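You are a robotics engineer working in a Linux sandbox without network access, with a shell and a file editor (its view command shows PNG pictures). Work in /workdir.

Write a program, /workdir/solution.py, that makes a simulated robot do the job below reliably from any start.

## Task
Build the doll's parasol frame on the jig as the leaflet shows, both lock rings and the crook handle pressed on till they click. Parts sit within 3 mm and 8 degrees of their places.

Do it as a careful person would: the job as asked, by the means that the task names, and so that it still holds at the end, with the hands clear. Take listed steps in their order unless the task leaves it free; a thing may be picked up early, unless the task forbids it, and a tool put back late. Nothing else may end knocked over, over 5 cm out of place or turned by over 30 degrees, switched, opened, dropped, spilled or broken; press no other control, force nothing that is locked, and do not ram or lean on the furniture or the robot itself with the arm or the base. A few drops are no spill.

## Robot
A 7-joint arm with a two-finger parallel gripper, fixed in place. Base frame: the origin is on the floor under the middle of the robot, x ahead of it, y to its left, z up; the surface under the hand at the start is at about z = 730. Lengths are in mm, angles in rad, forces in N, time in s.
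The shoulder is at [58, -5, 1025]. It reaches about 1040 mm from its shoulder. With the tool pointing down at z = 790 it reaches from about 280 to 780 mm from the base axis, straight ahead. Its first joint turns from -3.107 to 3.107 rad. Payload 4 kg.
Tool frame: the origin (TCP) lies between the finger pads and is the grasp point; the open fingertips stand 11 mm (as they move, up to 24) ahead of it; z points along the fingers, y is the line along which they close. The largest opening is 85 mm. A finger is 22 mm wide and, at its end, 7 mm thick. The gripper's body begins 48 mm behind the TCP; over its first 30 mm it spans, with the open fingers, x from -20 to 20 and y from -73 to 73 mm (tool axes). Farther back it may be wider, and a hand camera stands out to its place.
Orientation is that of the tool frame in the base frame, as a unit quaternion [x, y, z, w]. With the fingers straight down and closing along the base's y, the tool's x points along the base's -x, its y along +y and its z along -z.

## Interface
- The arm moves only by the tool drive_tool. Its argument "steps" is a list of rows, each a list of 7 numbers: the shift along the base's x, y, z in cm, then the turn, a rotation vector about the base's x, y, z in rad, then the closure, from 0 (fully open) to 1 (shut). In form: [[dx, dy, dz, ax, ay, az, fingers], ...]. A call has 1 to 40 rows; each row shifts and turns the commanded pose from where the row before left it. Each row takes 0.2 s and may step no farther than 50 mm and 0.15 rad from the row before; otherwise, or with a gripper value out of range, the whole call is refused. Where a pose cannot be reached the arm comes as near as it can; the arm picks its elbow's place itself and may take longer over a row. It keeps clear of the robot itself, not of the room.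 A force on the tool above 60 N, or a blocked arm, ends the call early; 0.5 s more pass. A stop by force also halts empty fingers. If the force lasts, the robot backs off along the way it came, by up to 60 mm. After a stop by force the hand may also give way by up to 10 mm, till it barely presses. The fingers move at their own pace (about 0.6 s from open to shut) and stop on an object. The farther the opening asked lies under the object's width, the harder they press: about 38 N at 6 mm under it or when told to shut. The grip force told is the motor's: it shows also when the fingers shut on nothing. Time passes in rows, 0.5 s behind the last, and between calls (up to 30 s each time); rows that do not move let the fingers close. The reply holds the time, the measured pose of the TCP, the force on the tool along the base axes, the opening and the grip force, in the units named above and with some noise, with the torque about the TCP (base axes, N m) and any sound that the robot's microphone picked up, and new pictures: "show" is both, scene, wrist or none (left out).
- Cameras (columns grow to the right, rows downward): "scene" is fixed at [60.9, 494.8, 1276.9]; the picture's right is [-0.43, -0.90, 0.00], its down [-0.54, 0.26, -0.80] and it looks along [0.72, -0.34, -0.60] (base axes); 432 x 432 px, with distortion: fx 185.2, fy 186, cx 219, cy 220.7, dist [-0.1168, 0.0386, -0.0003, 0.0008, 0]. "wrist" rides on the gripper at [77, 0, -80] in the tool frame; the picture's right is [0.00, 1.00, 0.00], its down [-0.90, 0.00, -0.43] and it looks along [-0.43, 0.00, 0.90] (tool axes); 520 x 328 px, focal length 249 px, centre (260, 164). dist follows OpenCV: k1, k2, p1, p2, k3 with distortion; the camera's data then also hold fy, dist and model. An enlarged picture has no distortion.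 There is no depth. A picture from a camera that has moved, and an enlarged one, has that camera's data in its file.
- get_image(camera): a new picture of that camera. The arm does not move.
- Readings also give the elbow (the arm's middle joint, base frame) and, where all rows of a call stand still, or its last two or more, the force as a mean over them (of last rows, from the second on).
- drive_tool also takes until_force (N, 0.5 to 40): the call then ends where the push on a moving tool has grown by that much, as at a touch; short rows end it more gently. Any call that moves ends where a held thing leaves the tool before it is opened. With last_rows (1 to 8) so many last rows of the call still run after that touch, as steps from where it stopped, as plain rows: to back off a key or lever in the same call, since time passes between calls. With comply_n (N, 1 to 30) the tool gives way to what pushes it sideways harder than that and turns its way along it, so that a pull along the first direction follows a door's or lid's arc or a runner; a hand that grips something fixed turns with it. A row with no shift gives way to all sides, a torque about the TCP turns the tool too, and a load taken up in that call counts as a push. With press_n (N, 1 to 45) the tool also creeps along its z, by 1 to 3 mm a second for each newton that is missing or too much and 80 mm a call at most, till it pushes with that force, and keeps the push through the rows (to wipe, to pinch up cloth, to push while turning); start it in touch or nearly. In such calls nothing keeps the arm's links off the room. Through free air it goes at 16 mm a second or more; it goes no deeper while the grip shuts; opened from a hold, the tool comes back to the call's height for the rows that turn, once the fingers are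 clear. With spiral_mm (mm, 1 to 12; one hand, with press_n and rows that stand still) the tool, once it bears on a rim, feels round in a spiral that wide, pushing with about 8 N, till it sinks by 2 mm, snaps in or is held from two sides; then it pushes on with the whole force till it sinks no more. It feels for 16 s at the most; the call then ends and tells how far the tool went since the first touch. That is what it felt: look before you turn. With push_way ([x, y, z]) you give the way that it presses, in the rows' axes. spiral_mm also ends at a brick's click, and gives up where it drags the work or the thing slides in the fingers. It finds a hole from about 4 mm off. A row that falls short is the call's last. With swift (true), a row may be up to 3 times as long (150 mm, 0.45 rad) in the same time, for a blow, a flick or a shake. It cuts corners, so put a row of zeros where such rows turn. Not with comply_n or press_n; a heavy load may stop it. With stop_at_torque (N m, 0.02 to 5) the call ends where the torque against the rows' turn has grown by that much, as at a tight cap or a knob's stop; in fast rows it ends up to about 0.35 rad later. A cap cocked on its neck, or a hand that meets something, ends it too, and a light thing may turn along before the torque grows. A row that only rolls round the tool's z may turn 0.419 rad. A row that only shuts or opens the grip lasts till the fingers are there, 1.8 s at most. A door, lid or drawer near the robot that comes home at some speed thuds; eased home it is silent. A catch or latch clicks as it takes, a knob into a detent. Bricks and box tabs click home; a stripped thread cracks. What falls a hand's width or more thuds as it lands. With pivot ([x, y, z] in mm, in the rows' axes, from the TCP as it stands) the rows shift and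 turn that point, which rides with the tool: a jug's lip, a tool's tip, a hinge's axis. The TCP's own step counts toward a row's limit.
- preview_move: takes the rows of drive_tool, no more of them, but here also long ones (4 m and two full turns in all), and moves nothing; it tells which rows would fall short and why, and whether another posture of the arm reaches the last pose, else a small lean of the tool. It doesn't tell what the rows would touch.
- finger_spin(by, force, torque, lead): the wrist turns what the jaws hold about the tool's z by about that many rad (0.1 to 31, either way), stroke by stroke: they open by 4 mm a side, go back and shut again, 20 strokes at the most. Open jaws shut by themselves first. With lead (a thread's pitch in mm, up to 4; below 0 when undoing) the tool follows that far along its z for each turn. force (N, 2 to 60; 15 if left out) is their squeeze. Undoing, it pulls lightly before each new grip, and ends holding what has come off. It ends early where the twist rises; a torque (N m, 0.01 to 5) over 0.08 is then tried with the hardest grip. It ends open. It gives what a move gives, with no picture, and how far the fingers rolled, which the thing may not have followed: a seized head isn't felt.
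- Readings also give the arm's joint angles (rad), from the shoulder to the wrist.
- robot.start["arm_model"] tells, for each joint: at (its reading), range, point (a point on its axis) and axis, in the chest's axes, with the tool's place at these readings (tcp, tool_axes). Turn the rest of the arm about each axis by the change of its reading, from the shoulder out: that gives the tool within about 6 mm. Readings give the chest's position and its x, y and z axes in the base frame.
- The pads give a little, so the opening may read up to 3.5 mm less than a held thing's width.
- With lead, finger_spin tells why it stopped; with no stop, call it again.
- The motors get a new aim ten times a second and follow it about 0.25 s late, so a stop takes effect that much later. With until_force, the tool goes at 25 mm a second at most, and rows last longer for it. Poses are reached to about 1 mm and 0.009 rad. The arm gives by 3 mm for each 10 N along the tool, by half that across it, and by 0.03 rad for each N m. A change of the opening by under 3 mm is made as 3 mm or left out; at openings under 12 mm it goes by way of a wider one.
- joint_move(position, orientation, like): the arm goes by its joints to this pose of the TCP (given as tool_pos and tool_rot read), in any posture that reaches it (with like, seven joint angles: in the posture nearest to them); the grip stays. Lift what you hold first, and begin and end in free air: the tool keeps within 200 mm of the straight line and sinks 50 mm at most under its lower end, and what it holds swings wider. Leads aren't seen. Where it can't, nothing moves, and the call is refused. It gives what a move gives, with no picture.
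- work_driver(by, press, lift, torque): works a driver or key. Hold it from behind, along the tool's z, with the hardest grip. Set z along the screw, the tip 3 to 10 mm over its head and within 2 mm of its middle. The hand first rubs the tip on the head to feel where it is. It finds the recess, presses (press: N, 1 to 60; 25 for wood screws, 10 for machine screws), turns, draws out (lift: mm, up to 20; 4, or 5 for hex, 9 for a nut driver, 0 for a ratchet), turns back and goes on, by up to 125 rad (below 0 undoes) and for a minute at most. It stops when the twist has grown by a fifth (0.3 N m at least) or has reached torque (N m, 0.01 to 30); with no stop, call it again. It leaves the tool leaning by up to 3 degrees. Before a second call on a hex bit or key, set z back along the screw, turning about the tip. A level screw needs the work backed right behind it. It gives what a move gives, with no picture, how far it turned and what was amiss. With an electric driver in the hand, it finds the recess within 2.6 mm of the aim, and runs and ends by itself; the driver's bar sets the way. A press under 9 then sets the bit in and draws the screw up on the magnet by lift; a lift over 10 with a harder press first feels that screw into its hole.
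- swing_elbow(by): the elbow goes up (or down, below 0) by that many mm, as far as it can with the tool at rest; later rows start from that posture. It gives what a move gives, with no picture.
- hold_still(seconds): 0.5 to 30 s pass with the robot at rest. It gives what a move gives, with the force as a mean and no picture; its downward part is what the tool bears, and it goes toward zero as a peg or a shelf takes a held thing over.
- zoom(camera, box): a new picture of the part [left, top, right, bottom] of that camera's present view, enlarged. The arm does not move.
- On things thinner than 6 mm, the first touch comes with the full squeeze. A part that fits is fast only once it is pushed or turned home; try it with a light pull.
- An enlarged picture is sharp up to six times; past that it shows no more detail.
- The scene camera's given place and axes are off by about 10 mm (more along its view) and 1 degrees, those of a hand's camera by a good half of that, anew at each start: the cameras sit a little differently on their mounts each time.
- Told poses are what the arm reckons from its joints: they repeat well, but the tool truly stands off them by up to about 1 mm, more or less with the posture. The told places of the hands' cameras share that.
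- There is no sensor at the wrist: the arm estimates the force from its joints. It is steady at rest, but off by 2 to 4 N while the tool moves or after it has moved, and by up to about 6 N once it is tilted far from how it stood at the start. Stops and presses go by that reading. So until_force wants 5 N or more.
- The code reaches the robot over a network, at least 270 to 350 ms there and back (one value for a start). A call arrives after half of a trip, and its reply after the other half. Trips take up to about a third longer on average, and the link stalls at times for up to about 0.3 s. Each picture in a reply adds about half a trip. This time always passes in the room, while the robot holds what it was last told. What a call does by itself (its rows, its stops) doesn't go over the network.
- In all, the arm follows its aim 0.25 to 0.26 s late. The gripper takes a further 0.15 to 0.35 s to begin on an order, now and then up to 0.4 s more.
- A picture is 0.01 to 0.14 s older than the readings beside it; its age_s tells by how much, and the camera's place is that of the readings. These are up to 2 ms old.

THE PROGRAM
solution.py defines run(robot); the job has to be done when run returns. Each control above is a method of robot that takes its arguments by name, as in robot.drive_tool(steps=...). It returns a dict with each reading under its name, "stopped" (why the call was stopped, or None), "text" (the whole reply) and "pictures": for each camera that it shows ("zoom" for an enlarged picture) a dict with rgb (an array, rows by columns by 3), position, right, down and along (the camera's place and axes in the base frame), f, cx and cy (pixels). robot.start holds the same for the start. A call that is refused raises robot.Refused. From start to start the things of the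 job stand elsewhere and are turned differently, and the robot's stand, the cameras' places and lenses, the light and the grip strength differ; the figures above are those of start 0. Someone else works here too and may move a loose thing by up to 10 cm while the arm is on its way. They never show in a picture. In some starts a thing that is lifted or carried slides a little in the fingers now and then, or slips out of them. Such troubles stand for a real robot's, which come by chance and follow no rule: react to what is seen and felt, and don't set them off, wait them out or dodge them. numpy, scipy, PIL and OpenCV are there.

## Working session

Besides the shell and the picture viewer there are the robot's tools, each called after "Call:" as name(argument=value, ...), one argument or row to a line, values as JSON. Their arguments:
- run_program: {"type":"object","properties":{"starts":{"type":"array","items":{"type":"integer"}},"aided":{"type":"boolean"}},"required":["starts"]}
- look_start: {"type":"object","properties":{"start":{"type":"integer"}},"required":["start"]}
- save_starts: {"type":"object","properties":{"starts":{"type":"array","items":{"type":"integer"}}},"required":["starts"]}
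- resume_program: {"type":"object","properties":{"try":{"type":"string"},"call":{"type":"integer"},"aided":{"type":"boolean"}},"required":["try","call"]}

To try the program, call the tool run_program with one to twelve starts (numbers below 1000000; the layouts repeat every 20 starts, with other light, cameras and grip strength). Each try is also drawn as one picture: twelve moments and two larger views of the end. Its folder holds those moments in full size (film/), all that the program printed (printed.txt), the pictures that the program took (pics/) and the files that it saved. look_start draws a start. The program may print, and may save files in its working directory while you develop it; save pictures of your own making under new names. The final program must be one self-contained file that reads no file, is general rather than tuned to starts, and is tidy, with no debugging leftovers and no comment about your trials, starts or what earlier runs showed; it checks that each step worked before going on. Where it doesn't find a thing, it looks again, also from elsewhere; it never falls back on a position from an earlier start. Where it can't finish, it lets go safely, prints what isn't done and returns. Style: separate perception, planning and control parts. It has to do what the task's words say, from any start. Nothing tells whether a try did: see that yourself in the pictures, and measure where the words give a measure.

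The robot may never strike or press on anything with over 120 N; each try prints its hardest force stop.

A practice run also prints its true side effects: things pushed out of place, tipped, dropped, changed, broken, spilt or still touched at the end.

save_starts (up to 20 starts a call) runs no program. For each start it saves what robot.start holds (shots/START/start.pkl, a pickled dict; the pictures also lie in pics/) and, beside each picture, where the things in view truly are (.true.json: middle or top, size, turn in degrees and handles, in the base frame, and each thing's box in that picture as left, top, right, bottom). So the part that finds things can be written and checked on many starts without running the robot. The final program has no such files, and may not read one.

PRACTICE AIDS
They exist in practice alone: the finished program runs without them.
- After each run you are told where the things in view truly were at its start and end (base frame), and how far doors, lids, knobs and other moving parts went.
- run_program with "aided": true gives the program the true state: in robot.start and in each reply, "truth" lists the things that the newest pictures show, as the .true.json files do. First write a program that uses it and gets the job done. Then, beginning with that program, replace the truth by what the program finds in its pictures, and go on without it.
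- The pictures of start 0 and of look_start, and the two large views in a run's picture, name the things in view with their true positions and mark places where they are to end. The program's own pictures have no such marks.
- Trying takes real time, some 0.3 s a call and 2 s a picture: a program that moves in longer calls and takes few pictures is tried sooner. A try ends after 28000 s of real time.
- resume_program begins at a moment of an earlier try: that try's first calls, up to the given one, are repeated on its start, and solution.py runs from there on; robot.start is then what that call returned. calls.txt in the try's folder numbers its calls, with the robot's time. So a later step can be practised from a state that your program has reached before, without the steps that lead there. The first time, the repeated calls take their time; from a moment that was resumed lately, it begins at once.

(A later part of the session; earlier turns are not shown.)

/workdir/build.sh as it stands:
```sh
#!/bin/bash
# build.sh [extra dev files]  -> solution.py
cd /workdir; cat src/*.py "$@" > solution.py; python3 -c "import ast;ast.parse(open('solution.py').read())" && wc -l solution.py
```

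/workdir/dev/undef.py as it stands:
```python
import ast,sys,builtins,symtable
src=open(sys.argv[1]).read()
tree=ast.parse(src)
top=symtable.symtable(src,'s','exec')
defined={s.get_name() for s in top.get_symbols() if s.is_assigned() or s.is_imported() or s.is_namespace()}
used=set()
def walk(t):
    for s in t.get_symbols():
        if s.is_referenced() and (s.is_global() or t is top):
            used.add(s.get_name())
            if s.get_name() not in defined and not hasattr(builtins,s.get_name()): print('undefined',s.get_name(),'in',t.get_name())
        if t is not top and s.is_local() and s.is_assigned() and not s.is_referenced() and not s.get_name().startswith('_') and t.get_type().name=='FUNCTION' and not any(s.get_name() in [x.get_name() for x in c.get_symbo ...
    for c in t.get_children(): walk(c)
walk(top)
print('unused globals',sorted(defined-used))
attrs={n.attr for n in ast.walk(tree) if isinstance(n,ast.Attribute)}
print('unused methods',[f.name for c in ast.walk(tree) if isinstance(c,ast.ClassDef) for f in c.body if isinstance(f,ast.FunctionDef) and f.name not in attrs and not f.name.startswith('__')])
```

```bash
cd /workdir && W=170 dev/ev.sh 044_start18 | tail -70; cat src/60_job.py
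```

```text
1:= 7 lock ring
16:take lock ring at [500 -375 734] up [0 0 1] w 50.0 at [8 0 24] z [-0.69 0 -0.72] cost 2.5 waycost 0.4
31:<< lower ended 0.3 False
38:<< press ended 0.0 False
39:release at [602 171 778] up [0 0 1] tool z [0.5 -0.49 -0.71]
46:= 7 lock ring
62:push_home 
67:<< lower ended -0.1 False
74:<< press ended 0.0 False
79:take lock ring at [602 171 782] up [0 0 1] w 50.0 at [8 0 24] z [-0.69 0 -0.72] cost 2.5 waycost 0.2
87:set_down 
96:<< lower ended -0.1 False
97:release at [500 -375 730] up [0 0 1] tool z [0.35 -0.6 -0.72]
101:take lock ring at [500 -375 734] up [0 0 1] w 50.0 at [8 0 24] z [-0.69 0 -0.72] cost 2.5 waycost 0.3
112:set_down 
120:<< lower ended 0.0 False
121:release at [497 -383 756] up [0.97 0 -0.22] tool z [0.43 -0.74 -0.52]
125:forget lock ring [495 -380 755]
132:fit26 locate lock ring FOUND mid [485.22 -362.78 734.14] up [-0.01 0 1 ] | 1.05/0.71/0* 1.04/0.71/0 1.04/0.70/0 1.04/0.70/0 1.04/0.70/0 1.04/0.70/0
135:fit27 polish lock ring FOUND mid [485.28 -362.76 734.17] up [0 -0.01 1 ] moved 0 | 1.08/0.74 rival
137:PRINT the lock ring went home without a click
140:= 7 lock ring
156:take lock ring at [485 -363 734] up [0 -0.01 1 ] w 50.0 at [8 0 24] z [-0.69 0 -0.72] cost 2.5 waycost 0.3
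171:<< lower ended 1.8 False
175:release at [602 171 778] up [0 0 1] tool z [0.5 -0.5 -0.71]
182:= 8 sleeve
183:take sleeve at [632 -72 753] up [0 0 1] w 17.6 at [7 0 30] z [-0.62 0 -0.79] cost 1.3 waycost 0.3
198:<< lower ended -0.0 False
199:release at [602 171 788] up [0 0 1] tool z [0.31 -0.54 -0.78]
208:PRINT ['runner', 'stretcher', 'stretcher']


# ======================================================================================
# Control: taking and placing parts
# ======================================================================================

LOCAL_SLACK = (0.5, 0.5, 0.3, 0, 0, 0)
TOUCH, LIGHT_TOUCH = 8.0, 5.0
ARM_STIFFNESS, PAD_GIVE = 1.8, 0.1  # N per mm, mm per N
REST_HEIGHT = 25.0
TOPPLING = 103 * DEG
DITHER = ((0, 0), (0, 0), (-1, 0), (1, 0), (0, 1), (0, -1))


class Handler(Scout):
    """Takes parts, measures how they sit in the hand, and sets them down."""

    def __init__(self, arm):
        super().__init__(arm)
        self.grip, self.dithers = None, iter(())

    def lose(self, part, reason):
        """Forgets where the part is."""
        self.forget(part)
        return Setback(f"the {part.kind.name} {reason}")

    def check_hold(self):
        if self.held and (self.arm.slipped or self.arm.opening < max(self.grip.width - 4, 0.5 * self.grip.width)):
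            raise self.lose(self.held, "slipped out of the fingers")

    def take(self, part, way):
        """Grips the part and gets it out from where it lies."""
        arm, grip = self.arm, way.grip
        arm.ask_opening(grip.opening)
        self.travel(way.path)
        part.pose = way.pose
        if not follow_up(part, arm.picture(apply(part.pose, part.shape.corners), 8), self.things()):
            raise self.lose(part, "isn't where it was")
        if apart(part.kind, part.pose, way.pose) > 4.5:
            self.recheck(part)
            raise Setback(f"the {part.kind.name} has shifted")
        hover, tool = approach(raised(part.pose @ grip.pose, -grip.sink))
        arm.move(hover, 10)
        touched = arm.drive(along([hover, tool], 5)[1:] + [tool], until_force=TOUCH)
        if touched and gap(arm.pose, tool)[0] > 2 + 2 * grip.sink:
            self.withdraw()
            raise self.lose(part, "or something near it was in the fingers' way")
        arm.squeeze(min(option.width for option in (grip, grip.settled) if option))
        grip = min(filter(None, (grip, grip.settled)), key=lambda option: abs(option.width - arm.opening))
        if abs(arm.opening - grip.width + 0.3) > 1.1 + 0.04 * grip.width:
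            arm.set_opening(way.grip.opening)
            self.withdraw()
            raise self.lose(part, "doesn't sit in the fingers as it should")
        part.pose, part.in_hand = inverse(grip.pose), True
        self.grip, self.dithers = grip, iter(DITHER)
        for pose in shifted(arm.aim, way.exit)[1:]:
            arm.move(pose, 10)

    def drag(self, part):
        """Drags a part that can't be gripped to where there is more room, and sees how it lies there."""
        arm, way = self.arm, plan_drag(part, self.things(part), self.arm.joints, self.chart)
        if way is None:
            raise self.lose(part, "lies where it can't be gripped")
        hover, start, end = way.path
        arm.ask_opening(0)
        self.travel(way.path)
        arm.drive(along([hover, raised(start, -3)], 4)[1:], until_force=LIGHT_TOUCH)
        stroke = along([arm.aim, end @ inverse(start) @ arm.aim], 4)
        arm.drive(stroke, press_n=LIGHT_TOUCH, push_way=[0, 0, -1], until_force=2 * TOUCH)
        arm.aim = arm.pose
        self.withdraw()
        part.pose = way.pose
        self.find_again(part, "isn't where it was dragged to")

    def find_again(self, part, reason):
        setback = self.lose(part, reason)
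        if not self.identify(part.kind, apply(part.pose, part.kind.marks)):
            raise setback

    def sight(self, marks=()):
        """Measures how the part sits in the hand. Returns the jig as the same picture shows it."""
        part = self.held
        view = self.arm.picture(np.vstack([apply(self.arm.aim @ part.pose, part.shape.corners), *marks]), 4)
        part.pose = inverse(self.grip.pose)
        part.pose = follow_in_hand(part, view, self.things(), self.grip.width)
        self.grip = replace(self.grip, pose=inverse(part.pose))
        jig = Body(JIG.shape, self.jig.pose, LOCAL_SLACK)
        fit([view], [part, jig], self.things(self.jig), 1.2 * view.scale_at(view.tool[:3, 3]))
        return jig

    def way_down(self, poses, height):
        """How to lower the held part, as it now sits in the hand, into one of the poses."""
        grip = Grip(inverse(self.held.pose), self.grip.width, 0, self.grip.play)
        return way_to_leave(poses, height, grip, Obstacles(self.things()), self.arm.joints)

    def lower(self, tool, tight=(), past=2.0):
        """Goes straight down past a tool pose until it feels a touch. Returns how high above the pose it ended."""
        heights = [self.arm.aim[2, 3] - tool[2, 3]]
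        self.arm.move(raised(tool, heights[0]), 10)
        self.check_hold()
        while heights[-1] > -past:
            slow = any(-2 < heights[-1] - level < 6 for level in (*tight, 0))
            heights.append(max(heights[-1] - (1.3 if slow else 5), -past))
        self.arm.drive([raised(tool, height) for height in heights[1:]], until_force=TOUCH)
        self.check_hold()
        return self.arm.pose[2, 3] - tool[2, 3]

    def release(self, tool, pose):
        """Opens the fingers at this tool pose, where the part has the given pose, and draws them off."""
        part = self.held
        self.arm.drive(along([self.arm.aim, tool], 5)[1:] + [tool])
        self.arm.set_opening(self.grip.opening)
        part.pose, part.in_hand = pose, False

    def withdraw(self):
        """Draws the hand off: upwards or, if something is in that way, back along the fingers."""
        arm, obstacles, hand = self.arm, Obstacles(self.things()), hand_bodies(self.arm.opening)
        goals = approach(arm.aim)[0], arm.aim @ shift(z=-HOVER)
        arm.move(max(goals, key=lambda goal: obstacles.room_on(along([arm.aim, goal], 4), hand, 0)), 15)

    def resting_places(self, part):
        for poses, suits in resting_places(part.kind, self.chart, self.fixtures, self.things(part)):
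            yield part.kind.with_twins(poses), suits

    def set_down(self, preferred=()):
        """Sets the held part down, in a preferred pose or where else it can be taken anew, and sees how it lies."""
        part = self.held
        for poses in itertools.chain([preferred], (poses for poses, _ in self.resting_places(part))):
            way = self.way_down(poses, REST_HEIGHT)
            if way:
                break
        else:
            self.let_go()
            raise Setback(f"the {part.kind.name} had no good place to rest")
        self.travel(way.path)
        self.sight()
        tool = way.pose @ inverse(part.pose)
        self.release(raised(tool, max(self.lower(tool), 0)), way.pose)
        self.withdraw()
        if min(tilt_of(way.pose @ twin) for twin in part.kind.twins) > 5 * DEG:
            self.find_again(part, "isn't where it was set down")

    def rest_anew(self, pickup, places):
        """Moves a part to the first of these sets of resting places that it can be taken to, if there is one."""
        for poses, suits in places:
            way = pickup.way_to(poses, REST_HEIGHT, suits)
            if way:
                self.take(pickup.part, way)
                self.set_down(poses)
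                return True
        return False

    def turn_over(self, ring):
        """Lays a ring on the table, then stands it on its edge, leaning so far that it falls on its other face."""
        others, leaning = self.things(ring), RING.resting(turn_y(-TOPPLING))
        free = free_places(self.chart, others, 3 * RING.radius)
        on_edge = [([place @ leaning for place in places], None) for places in free]
        for places in (self.resting_places(ring), on_edge):
            self.rest_anew(Pickup(ring, others, self.arm.joints), places)

    def let_go(self):
        """Lays whatever the fingers hold on the bare table."""
        arm = self.arm
        places = next(iter(free_places(self.chart, self.things(), 50)), None)
        if places is None:
            raise Setback("there is no room on the table")
        tools = [raised(place, 28) @ tool_axes(0) for place in places]
        tool = min(tools, key=lambda tool: easiest_posture(tool, arm.joints)[0])
        self.travel([raised(tool, 90), tool])
        arm.drive(along([arm.aim, tool], 4)[1:], until_force=TOUCH)
        arm.set_opening(arm.opening + 15)
        self.last_seen = arm.pose[:3, 3]
        if self.held:
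            self.forget(self.held)
        self.withdraw()


# ======================================================================================
# The job
# ======================================================================================

ATTEMPTS = 8
SEATED, NEARLY_SEATED = 2.5, 4.5
RING_CATCH = 3.0  # A lock ring that stops higher than this rests on something other than its catch.


@dataclass(eq=False)
class Step:
    """A part's place on the jig: how high above it the part is lined up, at which heights its way down gets tight,
    how far above it the part may stop and yet be got there, whether it must be pressed home till it clicks,
    and along how many ribs it may point."""
    kind: Kind
    place: np.ndarray
    height: float
    tight: tuple = ()
    leeway: float = SEATED
    clicks: bool = False
    directions: int = 1


def on_stick(kind, z, tight, gap_above=7.0, **manner):
    return Step(kind, shift(z=z), STICK_TOP + gap_above - z, tuple(level - z for level in tight), **manner)


def spokes(kind, z, slope):
    place = shift(PIN_RADIUS, 0, z) @ turn_y(slope)
    return [Step(kind, turn_z(k * SIXTH) @ place, 22.0, (7,), NEARLY_SEATED) for k in range(6)]


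LEAFLET_STEPS = [
    on_stick(NOTCH, 34, (200, 170)),
    *spokes(RIB, 44.5, 0.3 * DEG),
    on_stick(RING, 48.5, (58,), leeway=NEARLY_SEATED, clicks=True),
    on_stick(SLEEVE, 58, (200, 170)),
    on_stick(RUNNER, 80, (200, 170)),
    *spokes(STRETCHER, 90.5, 28 * DEG),
    on_stick(RING, 94.5, (124,), leeway=NEARLY_SEATED, clicks=True),
    on_stick(CUP, 160, (190,)),
    on_stick(COLLAR, 173, (200,), gap_above=14),
    on_stick(CROOK, 184, (200,), gap_above=20, leeway=10, clicks=True, directions=6),
]


class Builder(Handler):
    """Works through the leaflet's steps."""

    @property
    def left(self):
        return [step for step in LEAFLET_STEPS if step not in self.done]

    def loose(self, kind):
        """The parts of a kind that are still to be placed; first those that have strayed, as they may be in the way."""
        parts = [part for part in self.parts if part.kind is kind and part not in self.done.values()]
        return sorted(parts, key=lambda part: (not part.stray, norm(part.middle[:2] - SHOULDER[:2])))

    def goals(self, step):
        """The poses in which a part fills the step's place, that of the leaflet first.
        A rod's pin follows its hub's slot."""
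        goal = self.jig.pose @ step.place
        if isinstance(step.kind, Rod):
            hub = next(part for part in self.done.values() if part.kind is (NOTCH if step.kind is RIB else RUNNER))
            aside = PIN_RADIUS * wrap(yaw_of(hub.pose) - yaw_of(goal), SIXTH)
            goal = goal @ shift(y=aside) @ turn_z(-aside / (118 if step.kind is RIB else 84))
        return [goal @ turn_z(k * SIXTH) @ twin for k in range(step.directions) for twin in step.kind.twins]

    def fetch(self, step):
        """Takes a part for the step with a grip that lets it be put in its place, by way of other grips if need be."""
        for _ in range(5):
            parts = self.loose(step.kind)
            if not parts:
                raise Setback(f"no {step.kind.name} is to be seen")
            for part, play in itertools.product(parts, (12, 6)):
                pickup = Pickup(part, self.things(part), self.arm.joints, play)
                way = pickup.way_to(self.goals(step), step.height, lambda grip: grip.settled is None)
                if way:
                    return self.take(part, way)
                if self.rest_anew(pickup, self.resting_places(part)):
                    break
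            else:
                self.drag(parts[0])
        raise Setback(f"no good grip on the {step.kind.name} was found")

    def put(self, step):
        """Lines the held part up over its place and seats it there."""
        part, tracked = self.held, False
        marks = circle(140, 40, 6) if isinstance(step.kind, Rod) else circle(6, STICK_TOP - 12, 4)
        for dither in self.dithers:
            goals = self.goals(step)
            way = self.way_down(goals[:len(part.kind.twins)], step.height) or self.way_down(goals, step.height)
            if way is None:
                break
            self.travel(way.path)
            jig = self.sight([apply(self.jig.pose, marks)])
            offset = jig.pose @ inverse(self.jig.pose)
            tool = offset @ way.pose @ shift(*dither) @ inverse(part.pose)
            off, askew = gap(tool, way.path[1])
            if tracked or (jig.score > FIXTURE_SCORE and gap(jig.pose, self.jig.pose)[0] < 1.7):
                if off > 4 or askew > 3 * DEG:
                    continue
                if self.seat(step, tool, way.pose):
                    return self.check_place(step, part, offset)
                self.arm.move(raised(self.arm.aim, (tool - self.arm.aim)[2, 3] + step.height), 10)
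            if not tracked:
                self.track_jig()
                tracked = True
        self.set_down()
        raise Setback(f"the {part.kind.name} wouldn't go into its place")

    def seat(self, step, tool, pose):
        """Lowers the held part into its place, presses it if it is to click and the grip is firm, and lets it go.
        Tells whether it got there. If it hasn't clicked, it is left there to be pushed home with the fingertips."""
        arm, part = self.arm, self.held
        above = self.lower(tool, step.tight)
        if above > min(step.leeway, NEARLY_SEATED) and not isinstance(step.kind, Rod):
            tool = shift(*(arm.pose - tool)[:2, 3]) @ tool  # A chamfer may have led it aside: go on from there.
            above = self.lower(tool, step.tight)
        pressing = step.clicks and self.grip.firm and above < NEARLY_SEATED
        home = self.press(tool) if pressing else not step.clicks
        if above > (RING_CATCH if step.kind is RING and not home else step.leeway):
            return False
        self.release(arm.aim if pressing else raised(tool, max(above - 0.5, 0)), pose)
        if home:
            self.done[step], arm.clicked = part, False
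        self.withdraw()
        if pressing and "pop" in arm.heard:
            raise self.lose(part, "has come off again")
        return True

    def press(self, tool):
        """Pushes down, harder each time, until there has been a click.
        As the fingers may slide, they ease off where they end."""
        arm = self.arm
        for force in (27, 34, 40):
            depths = np.arange((tool - arm.aim)[2, 3] + 1, force / ARM_STIFFNESS + 3, 1.5)
            arm.drive([raised(tool, -depth) for depth in depths], until_force=force)
            eased = raised(arm.pose, PAD_GIVE * max(arm.reply["force"][2], 0))
            arm.drive(along([arm.aim, eased], 5)[1:] + [eased])
            if arm.clicked:
                return True
            self.check_hold()
        return False

    def check_place(self, step, part, offset):
        there, pose = self.shows([self.arm.picture(apply(part.pose, part.shape.corners))], part, offset @ part.pose)
        if not (there or (step.clicks and step in self.done) or self.recheck(part)):
            raise Setback(f"the {part.kind.name} didn't stay in its place")
        if there and part.kind.turns > 1:
            part.pose = part.pose @ turn_z(wrap(yaw_of(pose) - yaw_of(part.pose)))

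    def finish_in_place(self, step):
        """Sees whether parts have got to their places already; pushes one home that is there but hasn't clicked."""
        for part in self.loose(step.kind):
            if step.clicks:
                goal = min(self.goals(step), key=lambda goal: gap(goal, part.pose)[1])
                above = (part.pose - goal)[2, 3]
                if above < 12 and apart(part.kind, part.pose, raised(goal, above)) < 3:
                    return self.push_home(step, part, goal)
            else:
                for other in self.left:
                    if other.kind is part.kind and apart(part.kind, part.pose, self.goals(other)[0]) < 3:
                        self.done[other] = part

    def push_home(self, step, part, goal):
        """Presses a part home with the fingertips.
        A lock ring looks the same either way up, but catches only one way."""
        way = way_to_push(part.kind, goal, Obstacles(self.things(part)), self.arm.joints)
        if way is None:
            return
        self.travel(way.path)
        self.arm.set_opening(way.grip.width)
        self.lower(way.path[1])
        if self.press(way.path[1]):
            self.done[step], part.pose, self.arm.clicked = part, goal, False
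        self.withdraw()
        self.check_place(step, part, np.eye(4))
        if step.kind is RING and step not in self.done:
            self.turn_over(part)
            raise Setback("the lock ring went home without a click")

    def inspect(self):
        """Makes sure that the rods which a lock ring is about to hold are all in their places."""
        step = self.left[0]
        self.review(self.track_jig())
        if self.left[0] is not step:
            raise Setback(f"a {self.left[0].kind.name} is out of its place")

    def advance(self):
        """Does the first step that isn't done."""
        if not self.left:
            return
        step = self.left[0]
        if not self.held and step.kind is RING:
            self.inspect()
        if not self.held:
            self.finish_in_place(step)
        if step not in self.done:
            if not self.held:
                self.fetch(step)
            self.put(step)

    def look_in_place(self):
        """Sees whether a missing rod has fallen into the place that it was meant for."""
        for step in self.left[:1]:
            if isinstance(step.kind, Rod) and step.kind in self.missing():
                self.admit(self.examine(Part(step.kind.shape, self.goals(step)[0], kind=step.kind), True))

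    def recover(self):
        """Gets clear after a setback, and finds what has gone missing."""
        arm = self.arm
        with contextlib.suppress(Setback):
            self.check_hold()
        caught = arm.gripping and not self.held
        if caught and Obstacles(self.things()).room_on([arm.pose], hand_bodies(arm.asked_opening)[:1], 4) < 4:
            arm.set_opening(self.grip.opening)  # The fingers may have shut on the stick, or on whatever else is there.
        if arm.aim[2, 3] < TABLE_Z + 300:
            arm.move(raised(arm.aim, 30), 10)
        if self.parts and not self.held:
            if arm.gripping and arm.opening > arm.asked_opening + 1.5:
                self.let_go()
            if self.last_seen is not None and norm((self.last_seen - self.jig.pose[:3, 3])[:2]) < 220:
                self.track_jig()
                self.look_in_place()
            self.find_missing(self.last_seen)

    def persist(self, action):
        """Does something; after a setback, recovers and tries it again."""
        for attempt in range(ATTEMPTS):
            try:
                if attempt:
                    self.recover()
                return action()
            except Setback as setback:
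                reason = setback
                print(f"Setback: {reason}")
        raise Impasse(reason)

    def build(self):
        self.persist(self.survey)
        for _ in range(2 * len(LEAFLET_STEPS)):
            self.persist(self.advance)

    def stand_clear(self):
        """Empties the hand and takes it away from all things."""
        with contextlib.suppress(Setback):
            self.check_hold()
        with contextlib.suppress(Setback):
            if self.held:
                self.let_go()
        with contextlib.suppress(Setback):
            self.arm.move(raised(self.arm.aim, 60))


def run(robot):
    builder = Builder(Arm(robot))
    try:
        builder.build()
    except Exception as reason:
        print(f"Stopped: {reason}")
    builder.stand_clear()
    print("Not done: " + ", ".join(step.kind.name for step in builder.left) if builder.left else "The frame is built.")
```

View /workdir/runs/044_start18/film.png

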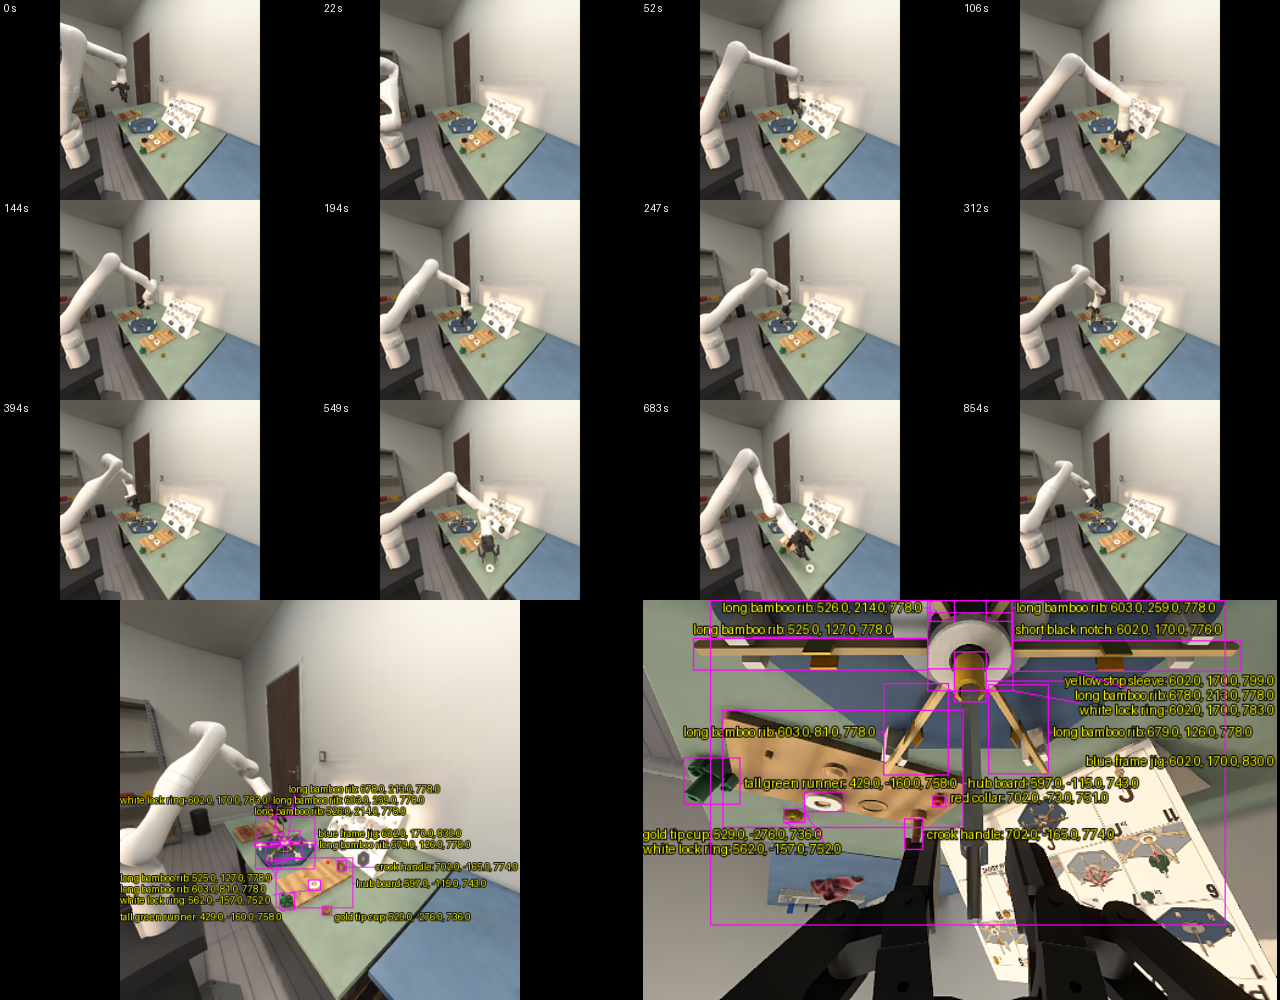

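```bash
cd /workdir && sed -n 168,181p runs/044_start18/log.txt | cut -c1-220; cp -r src dev/src_044; ./build.sh; python3 dev/undef.py solution.py | grep -v "unused local"; awk 'length>120' src/*.py
```

```text
    in hand off grip [ 0.79 -0.09  0.33  0.18  0.03  0.  ]
  #92 791.5s drive_tool2 up0  pos [597.5 175.7 961.1] F [ 1.3 -0.4 -0.4] w 50.1  
  #93 800.6s drive_tool39 up-5 {'until_force': 8.0} pos [597.5 175.  803.7] F [2.1 0.1 1.5] w 50.1 stopped in row 39: the force on the tool changed by as much as was asked 
<< lower ended 1.8 False
  #94 804.0s drive_tool13 up-1 {'until_force': 27} pos [598.2 175.  796.2] F [-1.9 -2.3 18.3] w 50.1  heard: snap
  #95 805.7s drive_tool4 up13  pos [597.9 174.6 796.9] F [ 2.4 -0.1 -1.6] w 50.1  
<< press ended 1.0 True
>> release at [602. 171. 778.] up [0. 0. 1.] tool z [ 0.5  -0.5  -0.71]
  #96 806.8s drive_tool1 up0  pos [597.9 174.7 797.1] F [ 2.3 -0.2 -1.7] w 50.1  
  #97 808.2s drive_tool1 up0  pos [598.  174.7 797.3] F [ 2.6 -0.2 -1.1] w 62.1  
  #98 810.1s drive_tool5 up38  pos [598.5 174.9 835.6] F [ 1.7 -0.8 -1.4] w 62.1  
  pic20 #99 zoom 4.8 view-aim [-0.05  0.65 -0.54] q [ 0.57  0.86 -0.21  1.64  1.2   1.05  0.79]
fit38 check_place lockring worth 1.07 edge 0.79 d [-0.05 -0.48  0.65 -0.14  0.01 -0.  ]
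<< advance cpu 5.7
2808 solution.py
unused globals ['run']
unused methods []
```

Call:
run_program(
  starts=[200,201,202,203,204,205,206],
  aided=false,
)

```text
start 200: the program ran to its end; ended at 821 s after 345 calls; force stops 0; side effects: none; picture: runs/045_start200/film.png
truly, at the start (base frame, mm): short black notch middle [712.0, -259.0, 748.0], turned -159.0 degrees; yellow stop sleeve middle [582.0, -123.0, 753.0], turned -90.0 degrees; tall green runner middle [414.0, -267.0, 759.0], turned 167.0 degrees; gold tip cup middle [734.0, -183.0, 736.0], turned 130.0 degrees; red collar middle [652.0, -123.0, 751.0], turned -90.0 degrees; long bamboo rib middle [571.0, 515.0, 760.0], turned 5.0 degrees; red stretcher middle [433.0, 502.0, 755.0], turned 5.0 degrees; long bamboo rib middle [574.0, 481.0, 760.0], turned 5.0 degrees; red stretcher middle [436.0, 468.0, 755.0], turned 5.0 degrees; long bamboo rib middle [577.0, 447.0, 760.0], turned 5.0 degrees; red stretcher middle [439.0, 434.0, 755.0], turned 5.0 degrees; long bamboo rib middle [581.0, 413.0, 760.0], turned 5.0 degrees; red stretcher middle [442.0, 400.0, 755.0], turned 5.0 degrees; long bamboo rib middle [584.0, 379.0, 760.0], turned 5.0 degrees; red stretcher middle [446.0, 366.0, 755.0], turned 5.0 degrees; long bamboo rib middle [587.0, 346.0, 760.0], turned 5.0 degrees
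truly, at the end (base frame, mm): short black notch middle [552.0, 120.0, 776.0], turned 150.0 degrees; tall green runner middle [552.0, 120.0, 832.0], turned -150.0 degrees; gold tip cup middle [552.0, 120.0, 896.0], turned -167.0 degrees; red collar middle [552.0, 120.0, 908.0], turned -75.0 degrees; long bamboo rib middle [475.0, 76.0, 778.0], turned -150.0 degrees; red stretcher middle [508.0, 95.0, 801.0], turned -150.0 degrees; long bamboo rib middle [475.0, 166.0, 778.0], turned 150.0 degrees; red stretcher middle [508.0, 146.0, 801.0], turned 150.0 degrees; long bamboo rib middle [552.0, 210.0, 778.0], turned 90.0 degrees; red stretcher middle [551.0, 171.0, 801.0], turned 90.0 degrees; long bamboo rib middle [629.0, 165.0, 778.0], turned 31.0 degrees; red stretcher middle [596.0, 146.0, 801.0], turned 30.0 degrees; long bamboo rib middle [629.0, 76.0, 778.0], turned -30.0 degrees; red stretcher middle [596.0, 95.0, 801.0], turned -30.0 degrees; long bamboo rib middle [553.0, 32.0, 778.0], turned -90.0 degrees; white lock ring middle [552.0, 120.0, 783.0], turned -90.0 degrees
The frame is built.

start 201: the program ran to its end; ended at 864 s after 347 calls; force stops 0; side effects: none; picture: runs/045_start201/film.png
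truly, at the start (base frame, mm): short black notch middle [504.0, 154.0, 754.0], turned -61.0 degrees; yellow stop sleeve middle [603.0, 286.0, 753.0], turned -48.0 degrees; tall green runner middle [685.0, 149.0, 752.0], turned -98.0 degrees; gold tip cup middle [799.0, 213.0, 736.0], turned -89.0 degrees; red collar middle [655.0, 333.0, 751.0], turned -48.0 degrees; long bamboo rib middle [148.0, 751.0, 760.0], turned 45.0 degrees; long bamboo rib middle [172.0, 727.0, 760.0], turned 45.0 degrees; long bamboo rib middle [196.0, 703.0, 760.0], turned 45.0 degrees; long bamboo rib middle [220.0, 680.0, 760.0], turned 45.0 degrees; long bamboo rib middle [244.0, 656.0, 760.0], turned 45.0 degrees; long bamboo rib middle [269.0, 632.0, 760.0], turned 45.0 degrees; white lock ring middle [551.0, 239.0, 752.0], turned -48.0 degrees; white lock ring middle [608.0, 177.0, 752.0], turned -48.0 degrees; crook handle middle [717.0, 266.0, 774.0], turned -48.0 degrees; blue frame jig middle [412.0, 440.0, 830.0], turned -45.0 degrees; hub board middle [605.0, 232.0, 743.0], turned -48.0 degrees
truly, at the end (base frame, mm): short black notch middle [412.0, 440.0, 776.0], turned -45.0 degrees; tall green runner middle [412.0, 440.0, 832.0], turned -45.0 degrees; gold tip cup middle [411.0, 440.0, 896.0], turned -72.0 degrees; red collar middle [411.0, 440.0, 908.0], turned -18.0 degrees; long bamboo rib middle [389.0, 354.0, 778.0], turned -105.0 degrees; red stretcher middle [398.0, 390.0, 801.0], turned -105.0 degrees; long bamboo rib middle [325.0, 417.0, 778.0], turned -165.0 degrees; red stretcher middle [362.0, 427.0, 801.0], turned -165.0 degrees; long bamboo rib middle [349.0, 503.0, 778.0], turned 135.0 degrees; red stretcher middle [376.0, 476.0, 801.0], turned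 135.0 degrees; long bamboo rib middle [435.0, 526.0, 778.0], turned 75.0 degrees; red stretcher middle [425.0, 489.0, 801.0], turned 75.0 degrees; long bamboo rib middle [497.0, 463.0, 778.0], turned 15.0 degrees; red stretcher middle [461.0, 453.0, 801.0], turned 16.0 degrees; long bamboo rib middle [474.0, 377.0, 778.0], turned -46.0 degrees; white lock ring middle [412.0, 440.0, 783.0], turned -15.0 degrees
The frame is built.

start 202: the program ran to its end; ended at 912 s after 372 calls; force stops 0; side effects: none; picture: runs/045_start202/film.png
truly, at the start (base frame, mm): short black notch middle [369.0, -107.0, 748.0], turned 100.0 degrees; yellow stop sleeve middle [573.0, -79.0, 753.0], turned -86.0 degrees; tall green runner middle [434.0, -202.0, 764.0], turned -154.0 degrees; gold tip cup middle [737.0, -212.0, 736.0], turned 20.0 degrees; red collar middle [643.0, -74.0, 751.0], turned -86.0 degrees; long bamboo rib middle [625.0, 576.0, 760.0], turned -1.0 degrees; red stretcher middle [487.0, 577.0, 755.0], turned -1.0 degrees; long bamboo rib middle [625.0, 542.0, 760.0], turned -1.0 degrees; red stretcher middle [486.0, 543.0, 755.0], turned -1.0 degrees; long bamboo rib middle [625.0, 508.0, 760.0], turned -1.0 degrees; red stretcher middle [486.0, 509.0, 755.0], turned -1.0 degrees; long bamboo rib middle [624.0, 474.0, 760.0], turned -1.0 degrees; red stretcher middle [486.0, 475.0, 755.0], turned -1.0 degrees; long bamboo rib middle [624.0, 440.0, 760.0], turned -1.0 degrees; red stretcher middle [485.0, 441.0, 755.0], turned -1.0 degrees; long bamboo rib middle [624.0, 406.0, 760.0], turned -1.0 degrees
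truly, at the end (base frame, mm): tall green runner middle [552.0, 170.0, 832.0], turned -91.0 degrees; gold tip cup middle [552.0, 170.0, 896.0], turned 34.0 degrees; red collar middle [552.0, 170.0, 908.0], turned -45.0 degrees; long bamboo rib middle [475.0, 126.0, 778.0], turned -150.0 degrees; red stretcher middle [509.0, 145.0, 801.0], turned -150.0 degrees; long bamboo rib middle [475.0, 215.0, 778.0], turned 150.0 degrees; red stretcher middle [508.0, 195.0, 801.0], turned 150.0 degrees; long bamboo rib middle [552.0, 257.0, 778.0], turned 90.0 degrees; red stretcher middle [552.0, 221.0, 801.0], turned 90.0 degrees; long bamboo rib middle [629.0, 214.0, 778.0], turned 30.0 degrees; red stretcher middle [596.0, 195.0, 801.0], turned 30.0 degrees; long bamboo rib middle [629.0, 126.0, 778.0], turned -30.0 degrees; red stretcher middle [596.0, 145.0, 801.0], turned -30.0 degrees; long bamboo rib middle [552.0, 82.0, 778.0], turned -90.0 degrees; red stretcher middle [552.0, 120.0, 801.0], turned -90.0 degrees; white lock ring middle [552.0, 170.0, 783.0], turned -17.0 degrees
The frame is built.

start 203: the program ran to its end; ended at 836 s after 346 calls; force stops 0; side effects: none; picture: runs/045_start203/film.png
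truly, at the start (base frame, mm): short black notch middle [477.0, 194.0, 754.0], turned 41.0 degrees; yellow stop sleeve middle [569.0, 325.0, 753.0], turned -45.0 degrees; tall green runner middle [588.0, 104.0, 752.0], turned 78.0 degrees; gold tip cup middle [660.0, 180.0, 736.0], turned -20.0 degrees; red collar middle [619.0, 374.0, 751.0], turned -45.0 degrees; long bamboo rib middle [118.0, 793.0, 760.0], turned 55.0 degrees; long bamboo rib middle [146.0, 773.0, 760.0], turned 55.0 degrees; long bamboo rib middle [174.0, 754.0, 760.0], turned 55.0 degrees; long bamboo rib middle [202.0, 734.0, 760.0], turned 55.0 degrees; long bamboo rib middle [230.0, 715.0, 760.0], turned 55.0 degrees; red stretcher middle [151.0, 601.0, 755.0], turned 55.0 degrees; long bamboo rib middle [258.0, 695.0, 760.0], turned 55.0 degrees; red stretcher middle [178.0, 582.0, 755.0], turned 55.0 degrees; white lock ring middle [520.0, 275.0, 752.0], turned -45.0 degrees; white lock ring middle [579.0, 216.0, 752.0], turned -45.0 degrees; crook handle middle [684.0, 309.0, 774.0], turned -45.0 degrees
truly, at the end (base frame, mm): short black notch middle [376.0, 475.0, 776.0], turned 75.0 degrees; tall green runner middle [376.0, 476.0, 832.0], turned 133.0 degrees; gold tip cup middle [377.0, 476.0, 896.0], turned 13.0 degrees; red collar middle [376.0, 476.0, 908.0], turned -46.0 degrees; long bamboo rib middle [354.0, 391.0, 778.0], turned -105.0 degrees; red stretcher middle [363.0, 426.0, 801.0], turned -105.0 degrees; long bamboo rib middle [291.0, 452.0, 778.0], turned -165.0 degrees; red stretcher middle [328.0, 462.0, 801.0], turned -165.0 degrees; long bamboo rib middle [314.0, 537.0, 778.0], turned 135.0 degrees; red stretcher middle [341.0, 512.0, 801.0], turned 136.0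 degrees; long bamboo rib middle [399.0, 560.0, 778.0], turned 75.0 degrees; red stretcher middle [390.0, 524.0, 801.0], turned 76.0 degrees; long bamboo rib middle [461.0, 498.0, 778.0], turned 15.0 degrees; red stretcher middle [425.0, 488.0, 801.0], turned 15.0 degrees; long bamboo rib middle [440.0, 413.0, 778.0], turned -45.0 degrees; white lock ring middle [376.0, 475.0, 783.0], turned -1.0 degrees
The frame is built.

start 204: the program ran to its end; ended at 820 s after 349 calls; force stops 0; side effects: none; picture: runs/045_start204/film.png
truly, at the start (base frame, mm): short black notch middle [379.0, 105.0, 751.0], turned -1.0 degrees; yellow stop sleeve middle [499.0, 254.0, 753.0], turned -45.0 degrees; tall green runner middle [453.0, 26.0, 759.0], turned 12.0 degrees; gold tip cup middle [576.0, 49.0, 736.0], turned 81.0 degrees; red collar middle [548.0, 303.0, 751.0], turned -45.0 degrees; long bamboo rib middle [46.0, 734.0, 760.0], turned 56.0 degrees; red stretcher middle [-31.0, 619.0, 755.0], turned 56.0 degrees; long bamboo rib middle [75.0, 715.0, 760.0], turned 56.0 degrees; red stretcher middle [-3.0, 600.0, 755.0], turned 56.0 degrees; long bamboo rib middle [103.0, 696.0, 760.0], turned 56.0 degrees; red stretcher middle [25.0, 581.0, 755.0], turned 56.0 degrees; long bamboo rib middle [131.0, 677.0, 760.0], turned 56.0 degrees; red stretcher middle [53.0, 562.0, 755.0], turned 56.0 degrees; long bamboo rib middle [159.0, 658.0, 760.0], turned 56.0 degrees; red stretcher middle [81.0, 543.0, 755.0], turned 56.0 degrees; long bamboo rib middle [187.0, 639.0, 760.0], turned 56.0 degrees
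truly, at the end (base frame, mm): short black notch middle [306.0, 404.0, 776.0], turned 76.0 degrees; tall green runner middle [306.0, 404.0, 832.0], turned 75.0 degrees; gold tip cup middle [306.0, 405.0, 896.0], turned 138.0 degrees; red collar middle [305.0, 405.0, 908.0], turned -15.0 degrees; long bamboo rib middle [283.0, 320.0, 778.0], turned -105.0 degrees; red stretcher middle [293.0, 356.0, 801.0], turned -105.0 degrees; long bamboo rib middle [219.0, 381.0, 778.0], turned -165.0 degrees; red stretcher middle [257.0, 391.0, 801.0], turned -166.0 degrees; long bamboo rib middle [243.0, 468.0, 778.0], turned 135.0 degrees; red stretcher middle [270.0, 440.0, 801.0], turned 135.0 degrees; long bamboo rib middle [328.0, 491.0, 778.0], turned 75.0 degrees; red stretcher middle [319.0, 453.0, 801.0], turned 75.0 degrees; long bamboo rib middle [391.0, 427.0, 778.0], turned 15.0 degrees; red stretcher middle [355.0, 418.0, 801.0], turned 15.0 degrees; long bamboo rib middle [368.0, 342.0, 778.0], turned -45.0 degrees; white lock ring middle [306.0, 404.0, 783.0], turned 30.0 degrees
The frame is built.

start 205: the program ran to its end; ended at 851 s after 350 calls; force stops 0; side effects: none; picture: runs/045_start205/film.png
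truly, at the start (base frame, mm): short black notch middle [457.0, -82.0, 754.0], turned -89.0 degrees; yellow stop sleeve middle [597.0, -80.0, 753.0], turned -89.0 degrees; tall green runner middle [394.0, -216.0, 752.0], turned 57.0 degrees; gold tip cup middle [624.0, -271.0, 736.0], turned 33.0 degrees; red collar middle [667.0, -79.0, 751.0], turned -89.0 degrees; long bamboo rib middle [573.0, 589.0, 760.0], turned 13.0 degrees; red stretcher middle [437.0, 558.0, 755.0], turned 13.0 degrees; long bamboo rib middle [580.0, 556.0, 760.0], turned 13.0 degrees; red stretcher middle [445.0, 525.0, 755.0], turned 13.0 degrees; long bamboo rib middle [588.0, 523.0, 760.0], turned 13.0 degrees; red stretcher middle [453.0, 491.0, 755.0], turned 13.0 degrees; long bamboo rib middle [596.0, 490.0, 760.0], turned 13.0 degrees; red stretcher middle [461.0, 458.0, 755.0], turned 13.0 degrees; long bamboo rib middle [603.0, 457.0, 760.0], turned 13.0 degrees; red stretcher middle [468.0, 425.0, 755.0], turned 13.0 degrees; long bamboo rib middle [611.0, 424.0, 760.0], turned 13.0 degrees
truly, at the end (base frame, mm): tall green runner middle [552.0, 170.0, 832.0], turned 150.0 degrees; gold tip cup middle [552.0, 170.0, 896.0], turned 66.0 degrees; red collar middle [552.0, 171.0, 908.0], turned -60.0 degrees; long bamboo rib middle [475.0, 125.0, 778.0], turned -150.0 degrees; red stretcher middle [508.0, 145.0, 801.0], turned -150.0 degrees; long bamboo rib middle [475.0, 214.0, 778.0], turned 150.0 degrees; red stretcher middle [508.0, 196.0, 801.0], turned 150.0 degrees; long bamboo rib middle [552.0, 257.0, 778.0], turned 90.0 degrees; red stretcher middle [553.0, 221.0, 801.0], turned 90.0 degrees; long bamboo rib middle [628.0, 214.0, 778.0], turned 31.0 degrees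; red stretcher middle [596.0, 195.0, 801.0], turned 30.0 degrees; long bamboo rib middle [630.0, 126.0, 778.0], turned -30.0 degrees; red stretcher middle [596.0, 146.0, 801.0], turned -30.0 degrees; long bamboo rib middle [553.0, 82.0, 778.0], turned -90.0 degrees; white lock ring middle [552.0, 170.0, 783.0], turned -75.0 degrees; white lock ring middle [552.0, 170.0, 829.0], turned -45.0 degrees
The frame is built.

start 206: the program ran to its end; ended at 916 s after 381 calls; force stops 0; side effects: none; picture: runs/045_start206/film.png
truly, at the start (base frame, mm): short black notch middle [767.0, -220.0, 748.0], turned 69.0 degrees; yellow stop sleeve middle [632.0, -123.0, 753.0], turned -90.0 degrees; tall green runner middle [429.0, -195.0, 758.0], turned -100.0 degrees; gold tip cup middle [483.0, -307.0, 736.0], turned -116.0 degrees; red collar middle [702.0, -123.0, 751.0], turned -90.0 degrees; long bamboo rib middle [661.0, 525.0, 760.0], turned -12.0 degrees; long bamboo rib middle [654.0, 492.0, 760.0], turned -12.0 degrees; long bamboo rib middle [647.0, 459.0, 760.0], turned -12.0 degrees; long bamboo rib middle [640.0, 425.0, 760.0], turned -12.0 degrees; long bamboo rib middle [633.0, 392.0, 760.0], turned -12.0 degrees; long bamboo rib middle [626.0, 359.0, 760.0], turned -12.0 degrees; red stretcher middle [490.0, 387.0, 755.0], turned -12.0 degrees; white lock ring middle [562.0, -123.0, 752.0], turned -90.0 degrees; white lock ring middle [562.0, -207.0, 752.0], turned -90.0 degrees; crook handle middle [702.0, -215.0, 774.0], turned -90.0 degrees; blue frame jig middle [602.0, 120.0, 830.0], turned -90.0 degrees
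truly, at the end (base frame, mm): short black notch middle [602.0, 120.0, 776.0], turned 149.0 degrees; tall green runner middle [602.0, 120.0, 832.0], turned 31.0 degrees; gold tip cup middle [602.0, 121.0, 896.0], turned -68.0 degrees; red collar middle [602.0, 121.0, 908.0], turned -59.0 degrees; long bamboo rib middle [525.0, 76.0, 778.0], turned -150.0 degrees; red stretcher middle [558.0, 95.0, 801.0], turned -150.0 degrees; long bamboo rib middle [526.0, 164.0, 778.0], turned 150.0 degrees; red stretcher middle [558.0, 146.0, 801.0], turned 150.0 degrees; long bamboo rib middle [603.0, 209.0, 778.0], turned 90.0 degrees; red stretcher middle [603.0, 171.0, 801.0], turned 90.0 degrees; long bamboo rib middle [679.0, 165.0, 778.0], turned 30.0 degrees; red stretcher middle [646.0, 146.0, 801.0], turned 30.0 degrees; long bamboo rib middle [679.0, 76.0, 778.0], turned -30.0 degrees; red stretcher middle [646.0, 95.0, 801.0], turned -30.0 degrees; long bamboo rib middle [603.0, 32.0, 778.0], turned -90.0 degrees; red stretcher middle [603.0, 69.0, 801.0], turned -90.0 degrees
The frame is built.
```

```bash
cd /workdir && cp solution.py dev/solution_045.py; ls runs/045_start200 | head; ls runs/045_start200/film | head -30; tail -5 runs/045_start200/calls.txt | cut -c1-250; ls runs/045_start200/pics | tail -4; for s in 200 201 202 203 204 205 206; do echo $s $(grep -c snap runs/045_start$s/calls.txt); done
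```

```text
calls.txt
film
film.png
pics
printed.txt
solution.py
00_0s.png
01_23s.png
02_68s.png
03_114s.png
04_153s.png
05_208s.png
06_267s.png
07_337s.png
08_423s.png
09_533s.png
10_662s.png
11_821s.png
341 815.2 s drive_tool
342 817.3 s drive_tool
343 819.1 s drive_tool
344 819.4 s zoom
345 821.2 s drive_tool
379_zoom.json
379_zoom.png
387_zoom.json
387_zoom.png
200 0
201 0
202 0
203 0
204 0
205 0
206 0
```

View /workdir/runs/045_start200/film.png

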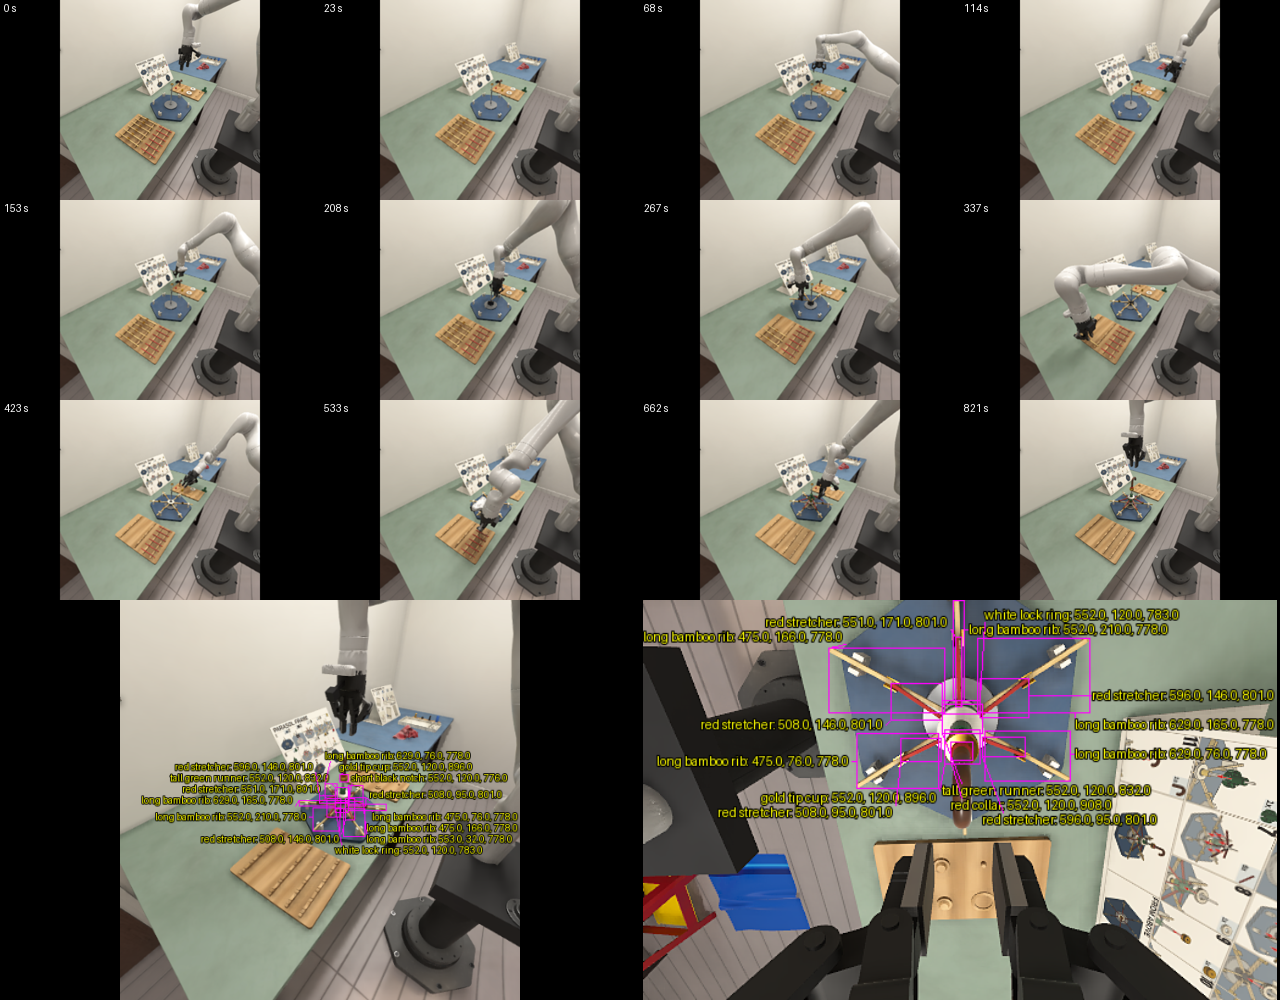

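```bash
cd /workdir && cat > dev/ends.py <<'E'
import sys,glob,os
from PIL import Image,ImageDraw
run=sys.argv[1]
ds=sorted(glob.glob(f'runs/{run}_start*'))
W,H=420,265
S=Image.new('RGB',(W*4,H*((len(ds)+1)//2)))
for i,d in enumerate(ds):
    z=sorted(glob.glob(d+'/pics/*_zoom.png'),key=lambda p:int(os.path.basename(p).split('_')[0]))[-1]
    a=Image.open(z).convert('RGB'); a.thumbnail((W,H))
    f=Image.open(d+'/film.png').convert('RGB').crop((640,600,1280,1000)); f.thumbnail((W,H))
    x,y=(i%2)*2*W,(i//2)*H
    S.paste(a,(x,y)); S.paste(f,(x+W,y)); ImageDraw.Draw(S).text((x+3,y+3),d.split('/')[-1],fill=(255,255,0))
S.save('dev/ends.png')
E
python3 dev/ends.py 045
```

```text
(no output)
```

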